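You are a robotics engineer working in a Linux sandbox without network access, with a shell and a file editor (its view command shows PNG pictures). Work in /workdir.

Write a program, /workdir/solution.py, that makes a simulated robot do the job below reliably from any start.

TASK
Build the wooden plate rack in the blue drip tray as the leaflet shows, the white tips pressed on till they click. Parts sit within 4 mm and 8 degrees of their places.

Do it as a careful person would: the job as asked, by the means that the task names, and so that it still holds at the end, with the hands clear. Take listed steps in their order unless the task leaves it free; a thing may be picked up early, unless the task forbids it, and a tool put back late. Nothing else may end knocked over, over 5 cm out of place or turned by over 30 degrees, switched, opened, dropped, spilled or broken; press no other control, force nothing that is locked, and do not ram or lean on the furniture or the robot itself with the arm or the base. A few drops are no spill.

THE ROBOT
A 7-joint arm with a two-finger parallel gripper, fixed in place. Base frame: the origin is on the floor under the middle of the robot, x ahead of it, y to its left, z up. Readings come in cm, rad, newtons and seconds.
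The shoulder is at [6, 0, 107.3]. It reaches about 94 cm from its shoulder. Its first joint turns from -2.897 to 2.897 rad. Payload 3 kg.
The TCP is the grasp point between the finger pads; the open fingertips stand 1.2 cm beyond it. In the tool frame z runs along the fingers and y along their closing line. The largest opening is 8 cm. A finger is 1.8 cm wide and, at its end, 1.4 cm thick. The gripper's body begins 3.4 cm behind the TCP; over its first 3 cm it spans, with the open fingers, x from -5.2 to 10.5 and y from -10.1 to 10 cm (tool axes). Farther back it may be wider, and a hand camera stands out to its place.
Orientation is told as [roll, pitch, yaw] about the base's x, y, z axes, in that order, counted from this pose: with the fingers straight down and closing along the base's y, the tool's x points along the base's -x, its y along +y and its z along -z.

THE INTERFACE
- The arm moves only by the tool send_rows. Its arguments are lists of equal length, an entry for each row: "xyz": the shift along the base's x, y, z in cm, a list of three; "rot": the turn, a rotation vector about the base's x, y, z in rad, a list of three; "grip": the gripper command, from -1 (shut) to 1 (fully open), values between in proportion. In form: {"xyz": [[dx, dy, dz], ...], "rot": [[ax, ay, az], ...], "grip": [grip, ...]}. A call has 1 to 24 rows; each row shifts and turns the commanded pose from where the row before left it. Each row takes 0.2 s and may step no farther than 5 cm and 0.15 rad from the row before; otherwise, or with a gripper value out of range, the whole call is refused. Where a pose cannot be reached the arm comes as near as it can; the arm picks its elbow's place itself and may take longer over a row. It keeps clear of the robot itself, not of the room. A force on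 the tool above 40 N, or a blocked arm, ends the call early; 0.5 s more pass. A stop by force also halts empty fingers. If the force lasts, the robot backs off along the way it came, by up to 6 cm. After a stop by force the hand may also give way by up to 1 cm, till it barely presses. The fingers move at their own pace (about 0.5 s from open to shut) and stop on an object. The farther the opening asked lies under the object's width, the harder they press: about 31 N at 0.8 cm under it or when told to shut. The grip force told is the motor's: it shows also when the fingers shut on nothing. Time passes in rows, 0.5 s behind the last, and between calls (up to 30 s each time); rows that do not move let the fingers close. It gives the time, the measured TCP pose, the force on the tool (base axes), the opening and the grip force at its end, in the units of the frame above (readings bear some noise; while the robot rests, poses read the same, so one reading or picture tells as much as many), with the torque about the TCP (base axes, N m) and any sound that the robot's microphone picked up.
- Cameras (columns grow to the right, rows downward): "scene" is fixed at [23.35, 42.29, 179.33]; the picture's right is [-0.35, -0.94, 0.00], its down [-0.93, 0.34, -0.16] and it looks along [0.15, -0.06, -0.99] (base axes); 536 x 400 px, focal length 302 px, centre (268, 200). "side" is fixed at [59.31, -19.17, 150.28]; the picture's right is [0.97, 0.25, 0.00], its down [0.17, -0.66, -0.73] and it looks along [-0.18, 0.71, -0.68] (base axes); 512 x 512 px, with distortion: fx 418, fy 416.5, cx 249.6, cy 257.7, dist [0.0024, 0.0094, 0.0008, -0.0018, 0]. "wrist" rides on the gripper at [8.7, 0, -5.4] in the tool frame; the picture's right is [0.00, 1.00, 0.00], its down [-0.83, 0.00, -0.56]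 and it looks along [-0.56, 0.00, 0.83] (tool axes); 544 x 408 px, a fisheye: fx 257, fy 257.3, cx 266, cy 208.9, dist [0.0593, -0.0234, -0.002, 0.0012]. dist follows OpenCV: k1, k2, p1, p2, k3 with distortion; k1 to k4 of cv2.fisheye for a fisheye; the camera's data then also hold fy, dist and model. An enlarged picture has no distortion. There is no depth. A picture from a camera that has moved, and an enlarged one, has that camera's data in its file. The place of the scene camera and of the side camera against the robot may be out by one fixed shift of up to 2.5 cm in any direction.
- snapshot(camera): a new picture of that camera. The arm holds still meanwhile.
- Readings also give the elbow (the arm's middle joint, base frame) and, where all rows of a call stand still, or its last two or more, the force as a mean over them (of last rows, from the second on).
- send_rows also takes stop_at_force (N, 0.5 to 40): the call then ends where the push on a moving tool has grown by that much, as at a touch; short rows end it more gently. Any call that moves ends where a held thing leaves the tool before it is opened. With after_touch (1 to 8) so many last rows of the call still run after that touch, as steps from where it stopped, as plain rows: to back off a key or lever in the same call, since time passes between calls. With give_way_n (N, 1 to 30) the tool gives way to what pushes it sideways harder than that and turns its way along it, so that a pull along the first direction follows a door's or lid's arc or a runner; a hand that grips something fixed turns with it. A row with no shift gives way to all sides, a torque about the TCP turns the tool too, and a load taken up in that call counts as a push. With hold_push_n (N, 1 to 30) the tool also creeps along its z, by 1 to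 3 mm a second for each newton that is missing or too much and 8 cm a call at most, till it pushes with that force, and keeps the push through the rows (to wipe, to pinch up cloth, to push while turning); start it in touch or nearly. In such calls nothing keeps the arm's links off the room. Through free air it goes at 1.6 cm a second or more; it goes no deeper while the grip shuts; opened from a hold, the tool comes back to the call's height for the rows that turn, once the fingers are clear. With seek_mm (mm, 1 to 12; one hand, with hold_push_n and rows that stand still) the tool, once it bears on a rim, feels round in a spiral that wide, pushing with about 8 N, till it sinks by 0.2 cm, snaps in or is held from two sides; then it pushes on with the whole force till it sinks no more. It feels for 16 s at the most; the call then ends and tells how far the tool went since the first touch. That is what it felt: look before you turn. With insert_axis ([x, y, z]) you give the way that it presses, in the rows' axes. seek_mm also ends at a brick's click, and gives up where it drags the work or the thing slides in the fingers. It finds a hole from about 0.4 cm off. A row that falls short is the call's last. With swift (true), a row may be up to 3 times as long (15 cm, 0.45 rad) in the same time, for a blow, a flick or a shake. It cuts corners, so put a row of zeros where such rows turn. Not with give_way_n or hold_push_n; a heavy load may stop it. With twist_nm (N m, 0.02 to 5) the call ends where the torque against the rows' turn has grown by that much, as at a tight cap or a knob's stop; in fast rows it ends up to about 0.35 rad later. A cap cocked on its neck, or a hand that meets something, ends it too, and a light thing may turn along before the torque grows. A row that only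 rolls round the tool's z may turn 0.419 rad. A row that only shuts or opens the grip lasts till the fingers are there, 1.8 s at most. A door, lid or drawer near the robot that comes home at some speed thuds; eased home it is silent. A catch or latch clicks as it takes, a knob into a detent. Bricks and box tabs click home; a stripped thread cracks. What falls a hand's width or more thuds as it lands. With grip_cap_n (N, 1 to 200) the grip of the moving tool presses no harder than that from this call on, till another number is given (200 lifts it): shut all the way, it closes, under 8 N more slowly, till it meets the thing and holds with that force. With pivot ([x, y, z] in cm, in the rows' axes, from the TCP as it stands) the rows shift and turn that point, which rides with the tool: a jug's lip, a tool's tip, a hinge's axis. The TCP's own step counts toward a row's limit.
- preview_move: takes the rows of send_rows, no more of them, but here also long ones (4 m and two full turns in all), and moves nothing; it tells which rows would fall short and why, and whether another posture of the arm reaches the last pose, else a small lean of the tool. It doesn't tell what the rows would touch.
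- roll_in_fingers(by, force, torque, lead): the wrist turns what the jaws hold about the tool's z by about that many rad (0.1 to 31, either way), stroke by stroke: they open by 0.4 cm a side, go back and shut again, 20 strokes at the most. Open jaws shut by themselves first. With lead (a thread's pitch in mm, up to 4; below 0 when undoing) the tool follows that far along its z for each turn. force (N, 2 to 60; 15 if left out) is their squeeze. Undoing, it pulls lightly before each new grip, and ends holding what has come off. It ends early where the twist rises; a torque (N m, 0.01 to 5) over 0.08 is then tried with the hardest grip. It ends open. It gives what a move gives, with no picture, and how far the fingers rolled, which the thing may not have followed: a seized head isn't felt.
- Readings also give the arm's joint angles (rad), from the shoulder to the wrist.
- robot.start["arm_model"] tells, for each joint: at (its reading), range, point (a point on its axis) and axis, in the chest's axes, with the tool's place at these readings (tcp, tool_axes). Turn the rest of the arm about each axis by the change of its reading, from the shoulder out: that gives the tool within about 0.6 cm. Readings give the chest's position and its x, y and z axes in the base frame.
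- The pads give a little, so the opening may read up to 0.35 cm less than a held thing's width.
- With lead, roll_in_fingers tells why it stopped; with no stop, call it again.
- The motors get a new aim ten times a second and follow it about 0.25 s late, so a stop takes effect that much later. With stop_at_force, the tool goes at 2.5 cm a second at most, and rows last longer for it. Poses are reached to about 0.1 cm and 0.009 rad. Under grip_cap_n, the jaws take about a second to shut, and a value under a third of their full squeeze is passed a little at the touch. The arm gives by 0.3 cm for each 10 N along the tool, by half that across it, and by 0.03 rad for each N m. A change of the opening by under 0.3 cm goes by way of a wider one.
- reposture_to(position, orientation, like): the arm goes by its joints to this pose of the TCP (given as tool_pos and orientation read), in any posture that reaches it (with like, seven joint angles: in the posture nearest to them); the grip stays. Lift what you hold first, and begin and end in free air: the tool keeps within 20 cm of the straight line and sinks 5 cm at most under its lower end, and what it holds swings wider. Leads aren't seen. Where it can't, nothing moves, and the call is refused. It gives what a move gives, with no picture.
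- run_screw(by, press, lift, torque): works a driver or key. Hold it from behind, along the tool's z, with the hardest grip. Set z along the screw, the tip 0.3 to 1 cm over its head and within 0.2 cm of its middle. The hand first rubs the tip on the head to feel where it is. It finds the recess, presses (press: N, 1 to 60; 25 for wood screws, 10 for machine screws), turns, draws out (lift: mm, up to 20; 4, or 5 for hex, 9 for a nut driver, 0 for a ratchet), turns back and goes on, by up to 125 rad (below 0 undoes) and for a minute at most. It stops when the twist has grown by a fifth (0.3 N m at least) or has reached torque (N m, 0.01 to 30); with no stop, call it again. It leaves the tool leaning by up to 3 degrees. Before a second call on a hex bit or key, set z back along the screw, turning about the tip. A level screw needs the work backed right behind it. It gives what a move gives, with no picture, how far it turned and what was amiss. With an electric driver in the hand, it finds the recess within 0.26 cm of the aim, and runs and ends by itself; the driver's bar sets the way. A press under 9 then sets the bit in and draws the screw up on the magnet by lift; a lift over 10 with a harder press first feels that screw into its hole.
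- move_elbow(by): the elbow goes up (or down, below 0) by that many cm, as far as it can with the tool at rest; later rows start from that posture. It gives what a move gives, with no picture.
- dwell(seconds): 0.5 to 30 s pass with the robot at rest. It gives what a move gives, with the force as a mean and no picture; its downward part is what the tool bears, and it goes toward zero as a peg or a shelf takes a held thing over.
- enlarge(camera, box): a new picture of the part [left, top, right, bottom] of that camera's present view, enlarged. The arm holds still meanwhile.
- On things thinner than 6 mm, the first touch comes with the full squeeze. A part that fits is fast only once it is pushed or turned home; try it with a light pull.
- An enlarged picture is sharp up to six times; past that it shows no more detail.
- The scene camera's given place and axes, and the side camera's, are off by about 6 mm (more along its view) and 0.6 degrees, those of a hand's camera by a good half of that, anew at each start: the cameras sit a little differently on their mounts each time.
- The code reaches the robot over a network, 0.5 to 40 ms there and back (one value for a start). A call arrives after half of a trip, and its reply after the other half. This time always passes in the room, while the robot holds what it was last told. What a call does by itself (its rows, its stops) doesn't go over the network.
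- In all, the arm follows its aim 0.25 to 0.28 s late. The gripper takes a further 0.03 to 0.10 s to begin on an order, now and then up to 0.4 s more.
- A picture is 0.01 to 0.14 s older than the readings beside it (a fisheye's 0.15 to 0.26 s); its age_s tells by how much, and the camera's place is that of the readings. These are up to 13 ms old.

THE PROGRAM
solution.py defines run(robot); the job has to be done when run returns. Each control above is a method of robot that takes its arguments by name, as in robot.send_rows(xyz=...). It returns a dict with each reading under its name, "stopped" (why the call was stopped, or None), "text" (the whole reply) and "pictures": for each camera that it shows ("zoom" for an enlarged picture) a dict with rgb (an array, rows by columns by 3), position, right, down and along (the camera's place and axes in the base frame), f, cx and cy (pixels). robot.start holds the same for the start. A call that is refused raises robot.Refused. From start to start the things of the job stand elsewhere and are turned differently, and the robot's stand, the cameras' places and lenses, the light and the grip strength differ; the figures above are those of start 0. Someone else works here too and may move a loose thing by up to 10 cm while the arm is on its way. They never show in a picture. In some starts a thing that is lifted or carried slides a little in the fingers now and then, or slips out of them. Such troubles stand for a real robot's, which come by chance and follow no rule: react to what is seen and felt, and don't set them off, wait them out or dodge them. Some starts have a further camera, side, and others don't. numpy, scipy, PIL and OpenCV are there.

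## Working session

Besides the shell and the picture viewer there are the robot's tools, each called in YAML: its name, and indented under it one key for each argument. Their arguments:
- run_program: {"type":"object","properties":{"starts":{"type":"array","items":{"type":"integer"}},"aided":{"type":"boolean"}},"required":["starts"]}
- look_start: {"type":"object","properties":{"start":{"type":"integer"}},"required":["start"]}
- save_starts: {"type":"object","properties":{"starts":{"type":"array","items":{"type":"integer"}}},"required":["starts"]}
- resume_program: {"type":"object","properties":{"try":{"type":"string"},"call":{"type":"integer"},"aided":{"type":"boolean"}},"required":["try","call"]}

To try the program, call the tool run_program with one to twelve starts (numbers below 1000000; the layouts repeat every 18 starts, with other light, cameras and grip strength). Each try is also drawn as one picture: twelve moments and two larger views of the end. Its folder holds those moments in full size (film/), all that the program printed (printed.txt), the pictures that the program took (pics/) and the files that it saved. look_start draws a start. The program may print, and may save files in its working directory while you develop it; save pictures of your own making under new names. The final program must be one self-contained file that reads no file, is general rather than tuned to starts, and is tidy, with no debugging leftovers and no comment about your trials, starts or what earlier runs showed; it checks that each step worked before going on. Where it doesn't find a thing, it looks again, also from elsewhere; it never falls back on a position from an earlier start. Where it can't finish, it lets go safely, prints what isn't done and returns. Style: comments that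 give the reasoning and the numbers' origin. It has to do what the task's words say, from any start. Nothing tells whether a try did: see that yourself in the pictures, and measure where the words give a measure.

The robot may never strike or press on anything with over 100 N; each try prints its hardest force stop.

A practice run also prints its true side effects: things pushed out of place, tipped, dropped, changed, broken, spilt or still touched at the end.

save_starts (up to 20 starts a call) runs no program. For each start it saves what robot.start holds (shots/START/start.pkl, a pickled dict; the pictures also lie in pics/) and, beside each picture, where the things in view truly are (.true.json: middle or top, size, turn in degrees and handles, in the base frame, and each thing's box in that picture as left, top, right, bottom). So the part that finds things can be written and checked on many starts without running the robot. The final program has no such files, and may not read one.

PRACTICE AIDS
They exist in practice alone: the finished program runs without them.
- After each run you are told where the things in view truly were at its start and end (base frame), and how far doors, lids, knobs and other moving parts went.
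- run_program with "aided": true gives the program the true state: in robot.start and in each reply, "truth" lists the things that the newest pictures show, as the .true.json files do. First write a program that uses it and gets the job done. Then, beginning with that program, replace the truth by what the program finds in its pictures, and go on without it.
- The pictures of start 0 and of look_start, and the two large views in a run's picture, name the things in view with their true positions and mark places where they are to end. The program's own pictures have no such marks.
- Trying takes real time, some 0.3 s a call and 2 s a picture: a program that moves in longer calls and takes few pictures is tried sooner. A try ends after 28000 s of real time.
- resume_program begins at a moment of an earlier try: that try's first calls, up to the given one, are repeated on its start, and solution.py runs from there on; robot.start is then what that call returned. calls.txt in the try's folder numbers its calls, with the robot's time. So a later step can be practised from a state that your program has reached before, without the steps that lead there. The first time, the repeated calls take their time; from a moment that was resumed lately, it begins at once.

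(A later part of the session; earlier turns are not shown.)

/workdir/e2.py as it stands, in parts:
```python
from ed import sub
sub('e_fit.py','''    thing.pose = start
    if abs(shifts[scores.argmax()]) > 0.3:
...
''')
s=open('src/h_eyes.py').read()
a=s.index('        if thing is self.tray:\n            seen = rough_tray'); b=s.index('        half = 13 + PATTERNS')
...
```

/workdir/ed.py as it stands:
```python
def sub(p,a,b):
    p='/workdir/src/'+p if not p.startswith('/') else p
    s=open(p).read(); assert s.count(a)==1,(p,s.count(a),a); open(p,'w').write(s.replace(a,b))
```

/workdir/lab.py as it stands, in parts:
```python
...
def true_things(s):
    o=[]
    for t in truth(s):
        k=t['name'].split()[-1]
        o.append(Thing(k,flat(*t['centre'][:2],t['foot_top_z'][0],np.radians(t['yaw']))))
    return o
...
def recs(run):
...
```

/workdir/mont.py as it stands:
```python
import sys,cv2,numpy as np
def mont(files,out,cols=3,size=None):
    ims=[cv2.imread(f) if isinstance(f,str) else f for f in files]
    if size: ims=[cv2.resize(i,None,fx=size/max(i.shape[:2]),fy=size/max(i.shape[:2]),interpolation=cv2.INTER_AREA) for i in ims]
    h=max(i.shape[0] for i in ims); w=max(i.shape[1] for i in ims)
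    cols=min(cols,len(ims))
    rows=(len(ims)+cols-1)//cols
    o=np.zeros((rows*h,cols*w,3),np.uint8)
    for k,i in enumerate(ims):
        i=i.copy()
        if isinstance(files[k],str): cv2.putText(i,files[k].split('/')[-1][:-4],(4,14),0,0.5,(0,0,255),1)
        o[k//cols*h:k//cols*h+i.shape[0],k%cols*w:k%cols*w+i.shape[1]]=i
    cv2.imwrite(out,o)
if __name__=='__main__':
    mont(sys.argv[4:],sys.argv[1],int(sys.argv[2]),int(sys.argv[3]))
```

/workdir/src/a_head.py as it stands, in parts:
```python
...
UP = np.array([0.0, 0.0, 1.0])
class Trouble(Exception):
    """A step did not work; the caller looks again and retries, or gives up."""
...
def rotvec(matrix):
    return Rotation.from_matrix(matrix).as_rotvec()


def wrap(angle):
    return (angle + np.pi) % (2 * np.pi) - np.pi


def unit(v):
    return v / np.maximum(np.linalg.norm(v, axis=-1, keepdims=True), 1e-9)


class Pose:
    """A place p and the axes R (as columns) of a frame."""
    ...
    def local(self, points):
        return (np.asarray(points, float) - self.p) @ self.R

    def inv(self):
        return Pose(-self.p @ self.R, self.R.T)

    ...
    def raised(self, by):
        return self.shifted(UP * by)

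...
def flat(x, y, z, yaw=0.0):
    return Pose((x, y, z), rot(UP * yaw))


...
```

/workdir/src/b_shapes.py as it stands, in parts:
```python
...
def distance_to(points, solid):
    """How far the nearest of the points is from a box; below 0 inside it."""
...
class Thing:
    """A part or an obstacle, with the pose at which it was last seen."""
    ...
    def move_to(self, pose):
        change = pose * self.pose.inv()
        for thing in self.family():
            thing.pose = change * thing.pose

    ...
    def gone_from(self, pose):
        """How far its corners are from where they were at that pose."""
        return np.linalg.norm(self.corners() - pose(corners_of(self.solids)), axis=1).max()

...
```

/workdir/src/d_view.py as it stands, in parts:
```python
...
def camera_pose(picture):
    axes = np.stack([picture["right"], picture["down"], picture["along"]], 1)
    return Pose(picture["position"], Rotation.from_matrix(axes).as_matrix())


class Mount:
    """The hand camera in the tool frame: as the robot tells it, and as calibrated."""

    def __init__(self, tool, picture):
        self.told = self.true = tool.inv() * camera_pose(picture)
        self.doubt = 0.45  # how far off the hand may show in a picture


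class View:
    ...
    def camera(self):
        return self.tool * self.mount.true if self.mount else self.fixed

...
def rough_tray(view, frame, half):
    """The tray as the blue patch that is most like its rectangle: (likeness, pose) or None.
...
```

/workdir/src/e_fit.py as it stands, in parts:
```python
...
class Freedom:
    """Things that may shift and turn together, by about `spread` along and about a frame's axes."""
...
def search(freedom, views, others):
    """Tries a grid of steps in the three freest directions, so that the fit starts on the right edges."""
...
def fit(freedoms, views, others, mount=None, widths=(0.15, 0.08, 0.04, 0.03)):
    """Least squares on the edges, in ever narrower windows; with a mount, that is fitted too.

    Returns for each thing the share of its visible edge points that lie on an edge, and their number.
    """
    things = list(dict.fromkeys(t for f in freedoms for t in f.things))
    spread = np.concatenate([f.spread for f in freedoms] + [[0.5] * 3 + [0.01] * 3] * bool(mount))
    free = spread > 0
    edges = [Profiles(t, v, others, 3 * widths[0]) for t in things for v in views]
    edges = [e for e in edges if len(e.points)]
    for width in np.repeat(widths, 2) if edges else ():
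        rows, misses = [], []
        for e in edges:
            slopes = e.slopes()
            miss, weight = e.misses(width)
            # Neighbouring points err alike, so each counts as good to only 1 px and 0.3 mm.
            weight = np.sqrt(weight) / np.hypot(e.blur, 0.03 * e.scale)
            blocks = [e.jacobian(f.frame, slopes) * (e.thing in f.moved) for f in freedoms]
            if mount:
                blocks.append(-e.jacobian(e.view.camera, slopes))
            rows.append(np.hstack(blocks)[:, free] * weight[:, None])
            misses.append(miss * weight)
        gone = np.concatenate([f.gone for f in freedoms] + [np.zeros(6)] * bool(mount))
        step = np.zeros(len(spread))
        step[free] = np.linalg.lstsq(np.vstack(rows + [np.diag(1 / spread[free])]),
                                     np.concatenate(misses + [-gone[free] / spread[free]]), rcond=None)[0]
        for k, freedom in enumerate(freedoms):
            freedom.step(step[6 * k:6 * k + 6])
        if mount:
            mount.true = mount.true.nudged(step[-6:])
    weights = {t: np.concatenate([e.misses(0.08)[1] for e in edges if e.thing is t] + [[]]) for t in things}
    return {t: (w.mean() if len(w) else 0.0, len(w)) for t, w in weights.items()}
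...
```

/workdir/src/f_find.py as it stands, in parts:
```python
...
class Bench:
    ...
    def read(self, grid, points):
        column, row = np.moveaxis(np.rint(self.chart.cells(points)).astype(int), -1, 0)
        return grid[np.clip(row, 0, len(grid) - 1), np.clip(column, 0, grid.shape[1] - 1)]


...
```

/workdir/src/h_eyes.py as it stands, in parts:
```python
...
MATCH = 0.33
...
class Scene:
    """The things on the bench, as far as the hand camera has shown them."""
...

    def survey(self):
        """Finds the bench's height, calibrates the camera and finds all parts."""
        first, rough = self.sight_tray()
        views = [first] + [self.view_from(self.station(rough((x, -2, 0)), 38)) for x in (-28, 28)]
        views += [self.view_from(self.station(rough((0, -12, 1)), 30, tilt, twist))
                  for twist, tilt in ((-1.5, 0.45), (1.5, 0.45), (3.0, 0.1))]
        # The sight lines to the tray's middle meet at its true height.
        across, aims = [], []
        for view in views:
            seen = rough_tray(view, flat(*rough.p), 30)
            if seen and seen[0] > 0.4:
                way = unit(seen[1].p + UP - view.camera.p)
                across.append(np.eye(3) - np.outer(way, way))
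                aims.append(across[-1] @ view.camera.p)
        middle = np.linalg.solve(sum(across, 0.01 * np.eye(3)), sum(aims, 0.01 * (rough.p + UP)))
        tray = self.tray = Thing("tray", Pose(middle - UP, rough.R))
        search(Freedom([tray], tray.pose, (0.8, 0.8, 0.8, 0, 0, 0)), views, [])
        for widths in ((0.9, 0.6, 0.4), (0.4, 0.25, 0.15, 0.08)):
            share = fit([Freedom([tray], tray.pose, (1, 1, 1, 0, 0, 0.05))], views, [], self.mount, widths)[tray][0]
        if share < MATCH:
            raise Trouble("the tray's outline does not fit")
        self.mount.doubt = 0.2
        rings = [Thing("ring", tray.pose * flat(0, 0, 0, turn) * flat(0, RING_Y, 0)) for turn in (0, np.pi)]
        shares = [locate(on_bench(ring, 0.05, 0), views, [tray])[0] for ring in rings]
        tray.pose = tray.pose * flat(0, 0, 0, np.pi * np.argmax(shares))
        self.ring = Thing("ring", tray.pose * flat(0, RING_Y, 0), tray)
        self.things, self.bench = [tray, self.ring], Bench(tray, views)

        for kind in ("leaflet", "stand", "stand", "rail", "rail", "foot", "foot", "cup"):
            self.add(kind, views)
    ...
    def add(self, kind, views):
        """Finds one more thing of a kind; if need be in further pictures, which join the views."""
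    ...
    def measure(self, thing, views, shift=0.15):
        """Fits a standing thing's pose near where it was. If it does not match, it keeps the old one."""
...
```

View /tmp/m.png

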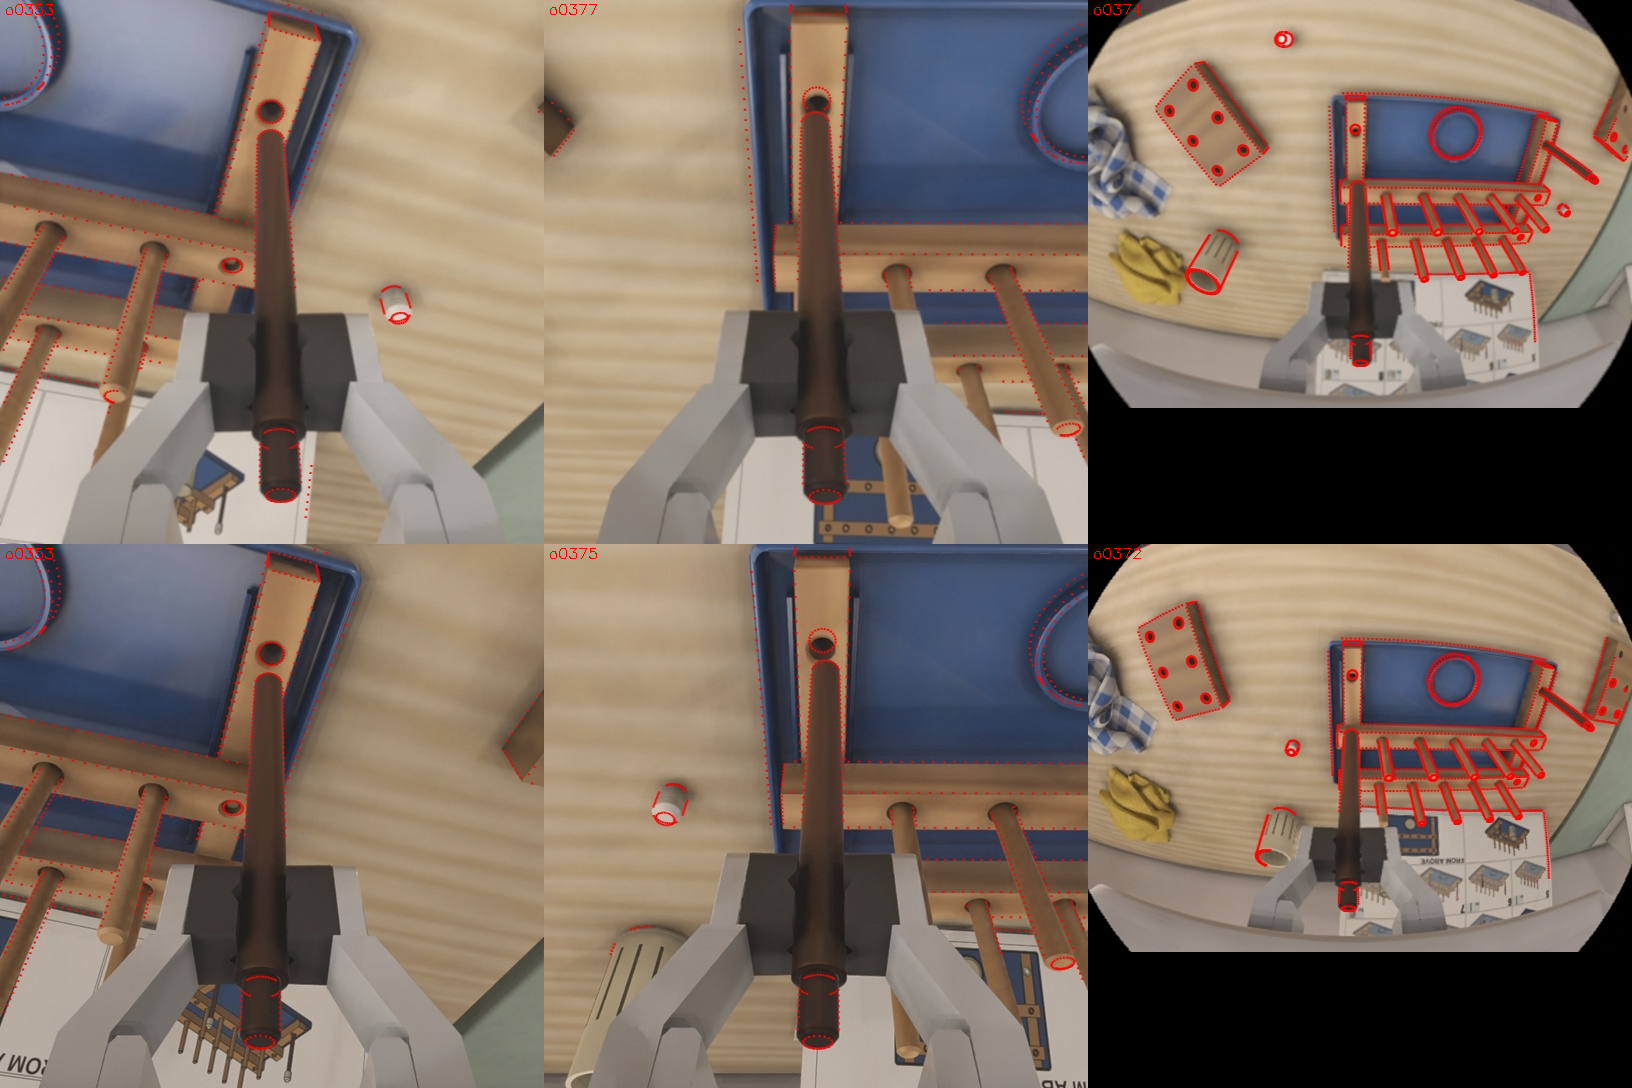

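```bash
cd /workdir; cat > t9.py <<'EOF'
from lab import *
import re
for run in sys.argv[1:]:
    R=recs(run); seen=set(); out=[]
    for l in open(f'runs/{run}/notes.txt'):
        m=re.match(r' *(\d+) host (\w+)',l)
        if not m or (m[1],m[2]) in seen or m[2]=='stand': continue
        seen.add((m[1],m[2])); n=int(m[1])
        if n not in R: continue
        v,K,h=R[n]; sc=Scene.__new__(Scene); sc.things=K; sc.tray=K[0]
        H=[t for t in K if t.kind==m[2] and t is not h and (t.home or t.kind=='tray')]
        if m[2]!='foot' or h.kind=='peg': H=[min(H,key=lambda t:distance_to(t.pose.local(h.pose.p[None]*(1,1,0)+t.pose.p*(0,0,1)),t.solids[0]))]
        for t in H:
            old=t.pose; a=sc.measure(t,[v],0.03); t.move_to(old); b=sc.measure(t,[v],0.28); d=old.local(t.pose.p); g=t.gone_from(old); t.move_to(old)
            if g>0.1: out.append('%d %s<%s %s %.2f>%.2f(%d) [%.2f %.2f] %.2f'%(n,t.kind,h.kind,'z' if v.picture.get('model')!='fisheye' else 'f',a[0],b[0],b[1],d[0],d[1],g))
    print(run,len(seen),*out,sep='\n   ')
EOF
(OMP_NUM_THREADS=1 python3 t9.py 016_start18 016_start23 > /tmp/o1 &  OMP_NUM_THREADS=1 python3 t9.py 016_start19 016_start25 > /tmp/o2; wait); cat /tmp/o1 /tmp/o2
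```

```text
016_start18
   34
   35 tray<foot f 0.40>0.40(300) [-0.01 -0.06] 0.17
   39 tray<foot f 0.40>0.48(201) [0.28 -0.01] 0.31
   377 foot<peg z 0.47>0.68(82) [0.01 0.35] 0.36
   385 foot<peg z 0.49>0.74(69) [0.02 0.34] 0.35
016_start23
   40
   40 tray<foot f 0.40>0.46(237) [0.01 0.16] 0.19
   372 foot<peg f 0.49>0.66(94) [-0.00 0.34] 0.34
   375 foot<peg z 0.54>0.82(80) [-0.01 0.39] 0.39
   383 foot<peg z 0.55>0.83(79) [-0.01 0.37] 0.38
   390 foot<peg z 0.56>0.76(87) [-0.00 0.39] 0.39
   421 foot<peg f 0.50>0.68(93) [0.02 0.38] 0.38
   424 foot<peg z 0.54>0.86(73) [-0.01 0.36] 0.37
   433 foot<peg z 0.58>0.87(74) [0.00 0.36] 0.36
   441 foot<peg z 0.57>0.76(81) [0.01 0.40] 0.40
   472 foot<peg f 0.53>0.72(93) [0.01 0.36] 0.37
   475 foot<peg z 0.58>0.80(81) [0.01 0.35] 0.35
016_start19
   38
   40 tray<foot f 0.51>0.55(176) [0.03 0.03] 0.18
   84 foot<rail f 0.63>0.44(20) [-0.16 0.01] 0.33
016_start25
   36
   35 tray<foot f 0.46>0.46(297) [-0.11 -0.02] 0.14
```

```bash
cd /workdir; awk '/===== left tip/{f=1} f' runs/016_start25/notes.txt | cut -c1-190 | head -36; grep -E 'find|confirm' runs/016_start8/notes.txt; grep -h confirm runs/016_*/notes.txt | awk '{print $(NF-1)}' | tr '\n' ' '; tail -12 runs/016_start15/notes.txt | cut -c1-200 | head -4;  grep -B8 -m1 SLIPPED runs/016_start15/notes.txt | cut -c1-200
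```

```text
374 ===== left tip 655.40
376 sight tip 0.48 68.00
376 pick tip [0.000 0.000 1.59] [0.000 0.25 0.000] 3.40 3.98 0.02
380 sight tip 0.57 68.00
380 near [-0.014 0.056 0.000] 0.00
385 grip 1.50 43.50 (-0.20 0.90 0.30) [-0.030 -0.056 -0.003]
387 host peg (0.53 137.00) [0.008 -0.015 -0.000] [-0.000 -0.000 -0.000]
390 seat tip ((0.72 [0.034 0.043 0.027] -0.00) (0.68 [0.024 0.043 0.034] -0.00) (0.65 [0.27 0.045 -0.21] -0.04)) 38.00
390 host peg (0.84 137.00) [0.023 -0.009 -0.000] [0.000 -0.000 0.000]
392 mouth [-0.009 -0.000 0.036] [0.001 0.006 0.000] (-0.30 0.10 -0.60)
393    extra {'heard': 'snap'}
393 down 10 [0.090 0.070 -0.13] (-0.80 0.00 1.40) [0.004 -0.001 -0.001]
396 after (0.70 68.00) [-0.037 -0.069 0.086] [-0.001 -0.001 0.000]
396 ===== right tip 689.80
399 sight tip 0.50 68.00
399 pick tip [0.000 0.000 1.65] [0.000 0.38 0.000] 3.40 0.94 3.16
403 sight tip 0.51 68.00
403 near [0.072 -0.015 0.000] 0.00
406 grip 1.47 42.90 (0.20 0.00 0.00) [0.087 -0.027 -0.011]
409 host peg (0.52 137.00) [-0.045 0.068 -0.000] [0.000 0.000 0.000]
412 seat tip ((0.81 [0.063 0.046 0.028] -0.00) (0.75 [0.078 0.045 0.011] 0.00) (0.72 [0.33 0.047 -0.22] -0.03)) 38.00
412 host peg (0.85 124.00) [-0.061 -0.039 0.000] [0.000 0.000 0.000]
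414 mouth [-0.017 0.006 -0.036] [0.002 0.002 0.000] (0.10 0.40 -0.30)
415    extra {'heard': 'snap'}
415 down 10 [0.14 -0.027 -0.11] (-0.90 0.30 1.80) [0.002 0.004 -0.000]
418 after (0.24 68.00) [-0.22 -0.080 -0.16] [0.001 -0.002 0.000]
418 TROUBLE the right tip does not show in its place
419 shift (inf None)
421 sight tip 0.19 68.00
424 followed tray [70.76 10.63 74.00]
426 sight tip 0.18 68.00
429 followed tray [70.76 10.62 74.00]
431 sight tip 0.20 68.00
434 followed tray [70.74 10.63 74.00]
436 sight tip 0.20 68.00
439 followed tray [70.76 10.61 74.00]
 12 find leaflet 0.40
 12 find stand 0.32
 12 find stand 0.32
 12 find rail 0.32
 12 find rail 0.31
 12 find foot 0.30
 12 find foot 0.29
 12 find cup 0.31
 20 find tip 0.33
 22 confirm tip [84.24 35.95 73.95] 0.60 67.00
 22 find tip 0.21
 24 confirm tip [79.12 9.27 73.95] 0.36 68.00
 27 find tip 0.17
 29 find tip 0.17
 31 find tip 0.18
 33 find tip 0.18
 35 find tip 0.18
0.72 0.77 0.66 0.73 0.75 0.75 0.78 0.74 0.77 0.80 0.75 0.68 0.69 0.75 0.60 0.36 445 near [0.078 0.083 0.000] 0.00
449 grip 5.55 31.80 (-0.60 0.50 2.50) [-0.008 0.000 -0.12]
450    stopped: stopped in row 7: the held thing left the tool; the commanded pose is now the measured one 0.01 (73.95 43.13 97.96)
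450 SLIPPED cup [73.95 43.17 89.94] 0.0]
440 after (0.53 68.00) [-0.055 -0.097 -0.026] [-0.001 -0.001 -0.000]
440 ===== cup 765.90
442 sight cup 0.35 218.00
442 pick cup [0.000 0.000 7.90] [0.000 -0.12 0.000] 7.40 2.41 -0.04
445 sight cup 0.40 208.00
445 near [0.078 0.083 0.000] 0.00
449 grip 5.55 31.80 (-0.60 0.50 2.50) [-0.008 0.000 -0.12]
450    stopped: stopped in row 7: the held thing left the tool; the commanded pose is now the measured one 0.01 (73.95 43.13 97.96)
450 SLIPPED cup [73.95 43.17 89.94] 0.0]
```

```bash
cd /workdir; ls runs/016_start15/o04[45]*; ls runs/016_start27/ runs/016_start27/pics; python3 mont.py /tmp/m.png 3 544 runs/016_start25/o0412.jpg runs/016_start25/o0418.jpg runs/016_start8/o0024.jpg runs/016_start8/o0004.jpg runs/016_start8/o0006.jpg runs/016_start8/o0031.jpg runs/016_start15/o0445.jpg $(ls runs/016_start15/o045*.jpg | head -2)
```

```text
runs/016_start15/o0440.jpg
runs/016_start15/o0442.jpg
runs/016_start15/o0445.jpg
runs/016_start15/o0454.jpg
runs/016_start15/o0456.jpg
runs/016_start15/o0459.jpg
runs/016_start27/:
calls.txt
film
film.png
notes.txt
o0002.jpg
o0004.jpg
o0006.jpg
o0008.jpg
o0010.jpg
o0012.jpg
pics
printed.txt
recs.pkl
solution.py
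truth.pkl

runs/016_start27/pics:
000_scene.json
000_scene.png
000_side.json
000_side.png
000_wrist.json
000_wrist.png
002_wrist.json
002_wrist.png
005_wrist.json
005_wrist.png
007_wrist.json
007_wrist.png
010_wrist.json
010_wrist.png
013_wrist.json
013_wrist.png
015_wrist.json
015_wrist.png
```

View /tmp/m.png

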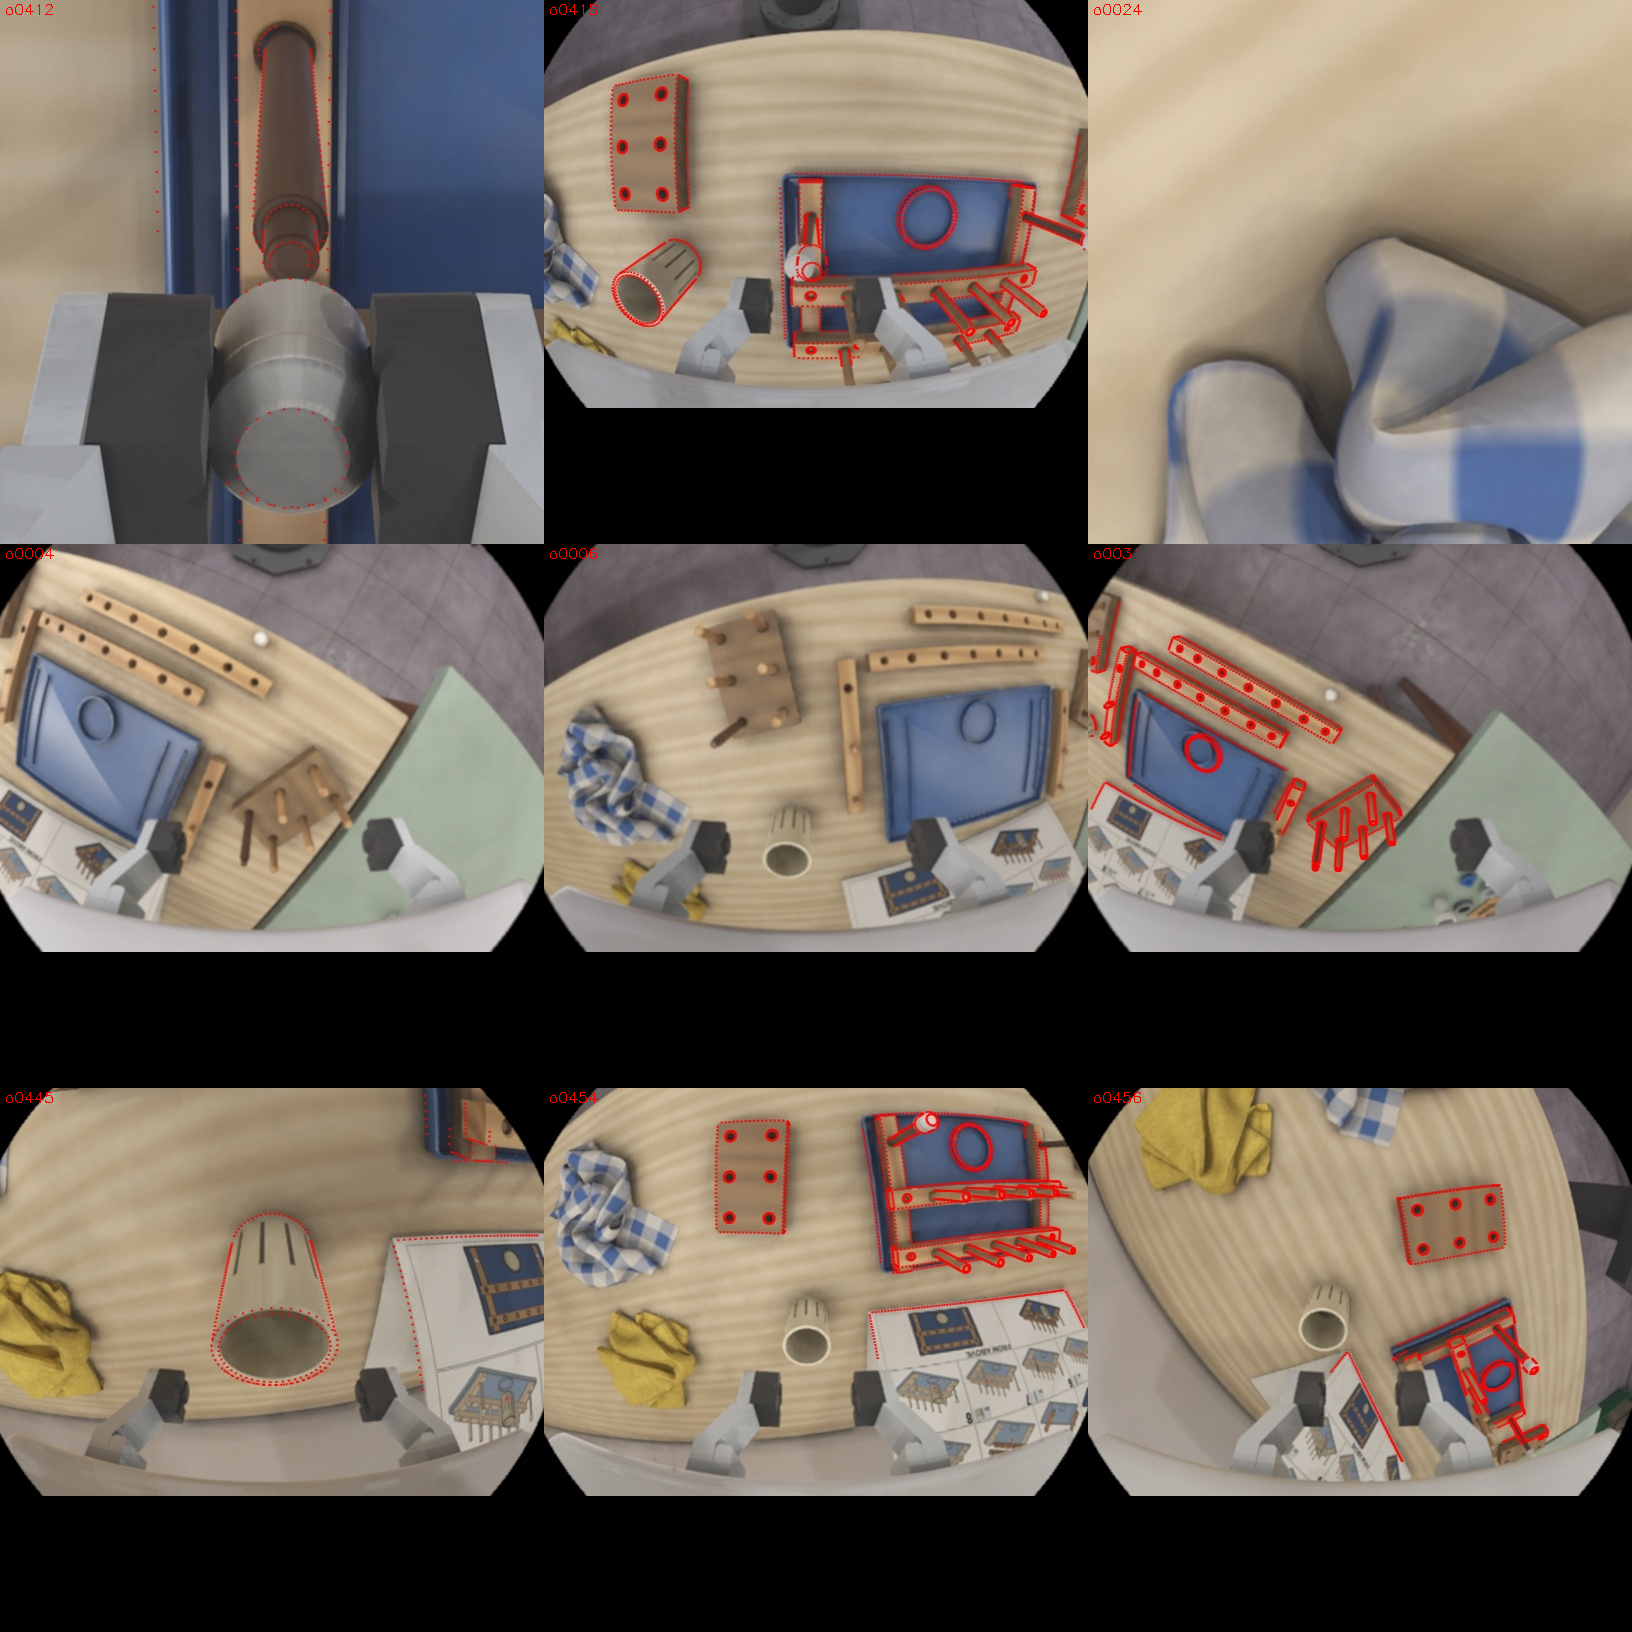

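```bash
cd /workdir; python3 mont.py /tmp/m.png 3 500 runs/016_start27/o00*.jpg; cat runs/016_start27/notes.txt; grep -v -E 'again|find' runs/016_start6/notes.txt | cut -c1-170 | head -40; grep -B6 -m1 SLIPPED runs/016_start23/notes.txt | cut -c1-200; grep -c heard runs/016_start23/notes.txt
```

```text
Traceback (most recent call last):
  File "solution.py", line 1873, in run
    try: job.build()
         ~~~~~~~~~^^
  File "solution.py", line 1811, in build
    self.scene.survey()
    ~~~~~~~~~~~~~~~~~^^
  File "solution.py", line 1161, in survey
    raise Trouble("the tray's outline does not fit")
<run_path>.Trouble: the tray's outline does not fit
 25 confirm tip [23.30 79.92 73.99] 0.69 67.00
 27 confirm tip [33.59 47.78 73.99] 0.75 68.00
 27 ===== left foot 77.00
 29 sight foot 0.65 199.00
 29 pick foot [0.000 0.000 2.87] [-1.57 0.38 0.000] 3.80 8.75 3.27
 32 sight foot 0.71 181.00
 32 near [-0.011 0.015 0.000] 0.00
 36 grip 1.90 44.20 (-0.50 -0.60 0.30) [0.025 -0.007 0.033]
 38 host tray (0.56 320.00) [0.058 0.13 0.000] [0.000 0.000 0.001]
 42 seat foot ((0.79 [0.022 -0.043 -0.004] 0.00) (0.73 [0.023 -0.043 -0.006] 0.00) (0.65 [0.025 -0.042 0.003] 0.01)) 128.00
 42 host tray (0.49 196.00) [0.021 0.013 0.000] [0.000 0.000 0.001]
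 44 mouth [-0.003 0.009 -0.024] [-0.000 0.004 -0.001] (1.10 -0.50 -0.20)
 45 down 10 [0.018 0.095 0.021] (0.10 1.10 0.00) [-0.002 -0.004 -0.000]
 48 after (0.47 199.00) [-0.004 0.070 -0.024] [-0.000 -0.000 0.001]
 48 ===== right foot 117.90
 48 TROUBLE there is no room to set the peg aside
 49 TROUBLE there is no room to set the peg aside
 50 TROUBLE there is no room to set the peg aside
 51 TROUBLE there is no room to set the peg aside
Traceback (most recent call last):
  File "solution.py", line 1664, in free_up
    return self.set_aside(other, taken=scene.bench.gaps(scene.bench.covered([part])) < 7)
           ~~~~~~~~~~~~~~^^^^^^^^^^^^^^^^^^^^^^^^^^^^^^^^^^^^^^^^^^^^^^^^^^^^^^^^^^^^^^^^
  File "solution.py", line 1652, in set_aside
    raise Trouble(f"there is no room to set the {part.kind} aside")
<run_path>.Trouble: there is no room to set the peg aside
475 seat peg ((0.58 [0.023 0.027 -0.039] 0.00) (0.58 [0.013 0.029 0.36] 0.00) (0.73 [0.22 0.025 0.049] 0.11)) 129.00
475 host foot (0.58 73.00) [-0.028 0.031 -0.000] [0.000 -0.000 -0.000]
478 mouth [-0.028 -0.052 -0.002] [0.003 0.003 0.001] (-1.20 0.10 0.10)
479 down 10 [0.056 0.073 1.78] (-0.40 -0.70 1.20) [0.004 -0.002 0.001]
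481    stopped: stopped in row 11: the held thing left the tool; the commanded pose is now the measured one 0.00 (52.48 36.77 84.60)
481    extra {'heard': 'thud'}
481 SLIPPED peg [53.15 37.42 74.71] .0, -0.02, 0.02]
2
```

View /tmp/m.png

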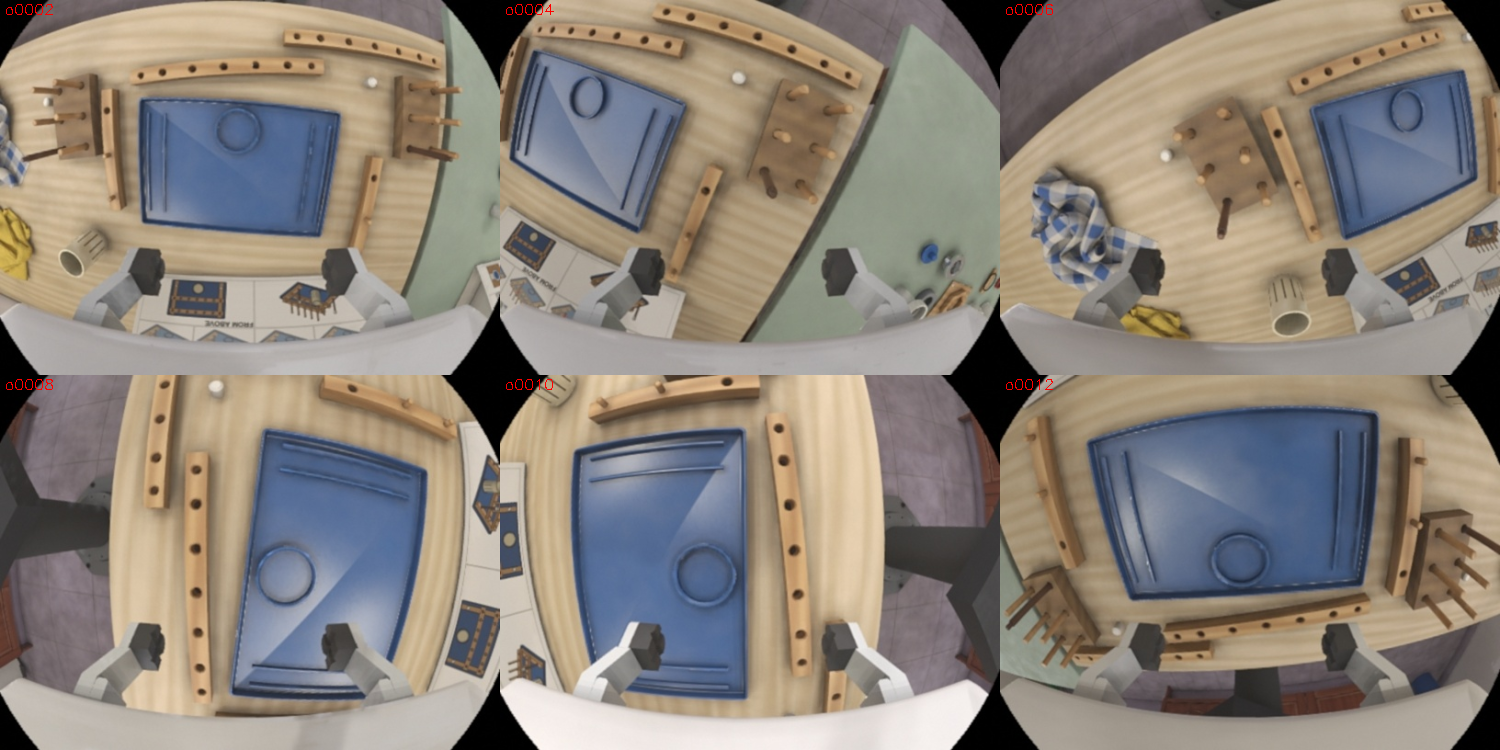

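```bash
cd /workdir; cat > t10.py <<'EOF'
from lab import *
def note(*a): pass
def six(run):
    R=recs(run); V=[R[n][0] for n in list(R)[:6]]; final=list(R.values())[-1][0].mount.true
    m=V[0].mount; m.true=m.told; m.doubt=.45
    for v in V: v.mount=m
    return V,m,final
if __name__=='__main__':
  for d in sorted(glob.glob('runs/01[4-9]_*')):
    run=d[5:]; views,m,final=six(run); s=int(run.split('start')[1])
    T=[t for t in true_things(s) if t.kind=='tray'][0]
    rough=rough_tray(views[0],flat(*T.pose.p[:2],74.5),50)[1]
    across, aims = [], []; L=[]
    for view in views:
        seen = rough_tray(view, flat(*rough.p), 30); L.append(round(float(seen[0]),2))
        if seen and seen[0] > 0.4:
            way = unit(seen[1].p + UP - view.camera.p)
            across.append(np.eye(3) - np.outer(way, way)); aims.append(across[-1] @ view.camera.p)
    middle = np.linalg.solve(sum(across, 0.01 * np.eye(3)), sum(aims, 0.01 * (rough.p + UP)))
    tray = Thing("tray", Pose(middle - UP, rough.R)); o=[tray.pose.p-T.pose.p, round(wrap(2*(tray.pose.yaw-T.pose.yaw))/2,3)]
    search(Freedom([tray], tray.pose, (0.8, 0.8, 0.8, 0, 0, 0)), views, []); o.append(tray.pose.p-T.pose.p)
    for widths in ((0.9, 0.6, 0.4), (0.4, 0.25, 0.15, 0.08)):
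        share = fit([Freedom([tray], tray.pose, (1, 1, 1, 0, 0, 0.05))], views, [], m, widths)[tray][0]
    print(run,*[np.round(x,2) for x in o],'->',np.round(tray.pose.p-T.pose.p,2),'%.2f'%share,'mount',np.round(m.true.p-final.p,2),np.round(rotvec(m.true.R@final.R.T),3))
EOF
OMP_NUM_THREADS=1 python3 t10.py
```

```text
Traceback (most recent call last):
  File "/workdir/t10.py", line 15, in <module>
    seen = rough_tray(view, flat(*rough.p), 30); L.append(round(float(seen[0]),2))
                                                                      ~~~~^^^
TypeError: 'NoneType' object is not subscriptable
```

```bash
cd /workdir; sed -i 's/; L.append(round(float(seen\[0\]),2))//' t10.py; OMP_NUM_THREADS=1 python3 t10.py
```

```text
014_start13 [0.12 0.31 0.45] 0.0 [-0.01  0.43 -0.62] -> [-0.1  -0.02 -0.37] 0.79 mount [-0.12 -0.05  0.18] [ 0.001  0.001 -0.006]
014_start15 [-0.16  0.08  1.35] 0.02 [-0.02  0.45 -0.25] -> [-0.04 -0.09 -0.42] 0.83 mount [-0.15  0.01  0.12] [-0.002  0.002  0.003]
014_start4 [0.07 0.42 0.19] -0.0 [-0.21 -0.07 -0.35] -> [ 0.02 -0.04 -0.1 ] 0.83 mount [ 0.11 -0.   -0.04] [ 0.001 -0.003 -0.003]
015_start10 [0.09 0.23 0.83] 0.01 [-0.28  0.39 -0.06] -> [-0.05 -0.03 -0.26] 0.78 mount [-0.09  0.11  0.18] [0.001 0.    0.002]
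015_start12 [ 0.16  0.51 -0.42] 0.0 [ 0.28 -0.12 -0.59] -> [-0.06 -0.02 -0.32] 0.83 mount [-0.14  0.2   0.26] [0.002 0.001 0.007]
015_start15 [-0.15  0.05  1.37] 0.01 [-0.    0.42 -0.23] -> [-0.05 -0.04 -0.37] 0.78 mount [-0.06  0.03  0.11] [-0.001  0.     0.003]
015_start3 [ 0.41 -0.14  0.18] -0.02 [-0.09 -0.39 -0.53] -> [-0.1  -0.03 -0.34] 0.84 mount [-0.05  0.17  0.12] [-0.    -0.001  0.009]
015_start6 [-0.58  1.24  0.35] 0.04 [ 0.17  0.74 -0.72] -> [-0.07 -0.11  1.13] 0.82 mount [ 0.3   0.17 -0.23] [-0.004 -0.004  0.015]
015_start8 [-0.06  0.36 -0.42] 0.0 [-0.31  0.11 -0.6 ] -> [-0.02  0.01 -0.18] 0.73 mount [0.08 0.1  0.11] [ 0.002 -0.004  0.002]
016_start15 [-0.15  0.07  1.41] 0.0 [-0.01  0.44 -0.19] -> [-0.04 -0.09 -0.38] 0.84 mount [-0.18  0.03  0.09] [-0.001  0.003  0.004]
016_start18 [0.33 0.02 0.17] 0.0 [-0.42  0.02 -0.  ] -> [-0.03  0.01 -0.23] 0.74 mount [0.02 0.21 0.04] [ 0.003 -0.003  0.005]
016_start19 [0.26 0.46 0.62] -0.0 [ 0.35  0.07 -0.09] -> [-0.04  0.02 -0.26] 0.76 mount [-0.09  0.17  0.17] [ 0.004 -0.001  0.   ]
016_start20 [ 0.05  0.42 -0.16] -0.0 [-0.28 -0.24  0.19] -> [-0.03 -0.15 -0.47] 0.75 mount [-0.29  0.06  0.28] [0.001 0.005 0.   ]
016_start23 [0.45 0.04 0.09] 0.0 [ 0.2   0.04 -0.62] -> [-0.02 -0.04 -0.27] 0.84 mount [-0.09  0.05  0.08] [ 0.002  0.001 -0.002]
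016_start25 [ 0.31  0.27 -0.  ] 0.01 [-0.07 -0.06 -0.36] -> [ 0.02  0.01 -0.21] 0.73 mount [-0.04 -0.02  0.06] [ 0.002 -0.    -0.005]
016_start27 [-0.13  0.27  0.25] 0.01 [-0.14  0.02 -1.  ] -> [-0.09 -0.03 -0.29] 0.73 mount [ 2.55  0.32 -2.14] [ 0.007 -0.038  0.006]
016_start6 [-0.57  0.56  2.22] 0.04 [-1.2   0.94  0.62] -> [ 0.01 -0.02 -0.11] 0.77 mount [ 0.03  0.24 -0.02] [ 0.    -0.001  0.012]
016_start8 [-0.45  0.66  0.31] 0.0 [-0.2   0.16 -0.58] -> [-0.07  0.01 -0.21] 0.59 mount [-0.09  0.26  0.01] [ 0.011  0.001 -0.004]
```

```bash
cd /workdir; python3 - <<'EOF'
from ed import sub
sub('e_fit.py','''    spread = np.concatenate([f.spread for f in freedoms] + [[0.5] * 3 + [0.01] * 3] * bool(mount))''',
'''    spread = np.concatenate([f.spread for f in freedoms] + [Mount.SPREAD] * bool(mount))''')
sub('e_fit.py','''[np.zeros(6)] * bool(mount))
        step''','''([mount.error()] if mount else []))
        step''')
sub('d_view.py','''    def __init__(self, tool, picture):
        self.told = self.true = tool.inv() * camera_pose(picture)
        self.doubt = 0.45  # how far off the hand may show in a picture
''','''    SPREAD = (0.4, 0.4, 0.5, 0.008, 0.008, 0.008)  # how far off it may sit, by the data sheet

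    def __init__(self, tool, picture):
        self.told = self.true = tool.inv() * camera_pose(picture)
        self.doubt = 0.45  # how far off the hand may show in a picture

    def error(self):
        off = self.told.inv() * self.true
        return np.concatenate([off.p, rotvec(off.R)])
''')
s=open('src/h_eyes.py').read()
a=s.index("        # The sight lines to the tray's middle"); b=s.index("        self.mount.doubt = 0.2")
s=s[:a]+'''        tray = self.tray = self.fit_tray(rough, views)
'''+s[b:]
s=s.replace('''    def survey(self):''','''    def fit_tray(self, rough, views):
        """Fits the tray, and roughly the camera's mount, to views from all round."""
        # The sight lines to the tray's middle meet at about its true height.
        across, aims, turns = [0.01 * np.eye(3)], [0.01 * (rough.p + UP)], [0.0]
        for view in views:
            seen = rough_tray(view, flat(*rough.p), 30)
            if seen and seen[0] > 0.4:
                way = unit(seen[1].p + UP - view.camera.p)
                across.append(np.eye(3) - np.outer(way, way))
                aims.append(across[-1] @ view.camera.p)
                turns.append(wrap(2 * (seen[1].yaw - rough.yaw)) / 2)
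        start = flat(*np.linalg.solve(sum(across), sum(aims)) - UP, rough.yaw + np.median(turns))
        results = []
        for rise in (0.0, -1.5, 1.5, -3.0):
            tray, self.mount.true = Thing("tray", start.raised(rise)), self.mount.told
            for mount, widths in ((None, (1.2, 0.9, 0.6)), (self.mount, (0.6, 0.4)), (self.mount, (0.25, 0.15, 0.08))):
                share = fit([Freedom([tray], tray.pose, (1, 1, 1, 0, 0, 0.05))], views, [], mount, widths)[tray][0]
            results.append((share, tray, self.mount.true))
        share, tray, self.mount.true = max(results, key=lambda result: result[0])
        note("tray", [(r[0], r[1].pose.p[2]) for r in results], self.mount.error())
        if share < MATCH:
            raise Trouble("the tray's outline does not fit")
        return tray

    def survey(self):''')
open('src/h_eyes.py','w').write(s)
EOF
cat > t11.py <<'EOF'
from t10 import *
import lab
lab.note=lambda *a: print('   ',' '.join('%.2f/%.2f'%x for x in a[1]),end='')
rng=np.random.default_rng(0)
for d in sorted(glob.glob('runs/01[5-9]_*')):
    run=d[5:]; views,m,final=six(run); s=int(run.split('start')[1])
    T=[t for t in true_things(s) if t.kind=='tray'][0]
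    sc=Scene.__new__(Scene); sc.mount=m
    rough=flat(*T.pose.p+rng.normal(0,1.5,3),T.pose.yaw+rng.normal(0,.06)); t0=time.time()
    tray=sc.fit_tray(rough,views)
    print(' ',run,np.round(tray.pose.p-T.pose.p,2),'mount',np.round(m.true.p-final.p,2),np.round(rotvec(m.true.R@final.R.T),3),'%.1f'%(time.time()-t0))
EOF
OMP_NUM_THREADS=1 python3 t11.py
```

```text
    0.78/73.75 0.78/73.75 0.78/73.75 0.44/73.13  015_start10 [-0.05 -0.03 -0.25] mount [-0.09  0.11  0.17] [0.001 0.    0.002] 0.8
    0.83/73.69 0.83/73.69 0.83/73.69 0.51/71.97  015_start12 [-0.06 -0.01 -0.31] mount [-0.13  0.2   0.26] [0.002 0.001 0.007] 0.8
    0.78/73.63 0.78/73.63 0.78/73.63 0.78/73.63  015_start15 [-0.05 -0.04 -0.37] mount [-0.05  0.03  0.12] [-0.001  0.     0.003] 0.8
    0.84/73.65 0.84/73.65 0.84/73.65 0.84/73.65  015_start3 [-0.1  -0.03 -0.35] mount [-0.05  0.17  0.13] [-0.    -0.001  0.009] 0.7
    0.81/74.76 0.81/74.77 0.33/74.77 0.81/74.76  015_start6 [-0.07 -0.08  0.77] mount [0.09 0.19 0.04] [-0.004 -0.002  0.015] 0.7
    0.73/73.82 0.73/73.82 0.73/73.82 0.72/73.77  015_start8 [-0.02  0.01 -0.18] mount [0.07 0.1  0.1 ] [ 0.002 -0.004  0.002] 0.8
    0.84/73.63 0.84/73.62 0.84/73.62 0.84/73.62  016_start15 [-0.04 -0.09 -0.38] mount [-0.17  0.03  0.09] [-0.001  0.003  0.004] 0.7
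    0.74/73.78 0.74/73.78 0.74/73.78 0.74/73.78  016_start18 [-0.03  0.02 -0.22] mount [0.02 0.21 0.04] [ 0.003 -0.003  0.005] 0.7
    0.76/73.75 0.76/73.75 0.76/73.75 0.55/72.70  016_start19 [-0.04  0.02 -0.25] mount [-0.09  0.16  0.16] [ 0.004 -0.001  0.   ] 0.8
    0.75/73.56 0.75/73.55 0.75/73.55 0.44/72.22  016_start20 [-0.02 -0.14 -0.45] mount [-0.27  0.06  0.26] [0.001 0.004 0.   ] 0.7
    0.84/73.72 0.84/73.72 0.84/73.72 0.84/73.72  016_start23 [-0.02 -0.04 -0.28] mount [-0.1   0.04  0.09] [ 0.002  0.001 -0.002] 0.7
    0.73/73.79 0.73/73.79 0.73/73.79 0.42/71.58  016_start25 [ 0.02  0.01 -0.21] mount [-0.04 -0.02  0.06] [ 0.002 -0.    -0.005] 0.8
    0.73/73.69 0.73/73.69 0.73/73.69 0.52/71.32  016_start27 [-0.09 -0.03 -0.31] mount [ 2.55  0.32 -2.12] [ 0.007 -0.038  0.006] 1.0
    0.77/73.87 0.77/73.87 0.27/77.79 0.77/73.87  016_start6 [ 0.01 -0.02 -0.13] mount [ 0.03  0.24 -0.01] [ 0.001 -0.001  0.012] 0.9
    0.59/73.79 0.59/73.79 0.59/73.79 0.59/73.78  016_start8 [-0.07  0.02 -0.21] mount [-0.07  0.23  0.02] [ 0.01   0.001 -0.004] 0.9
```

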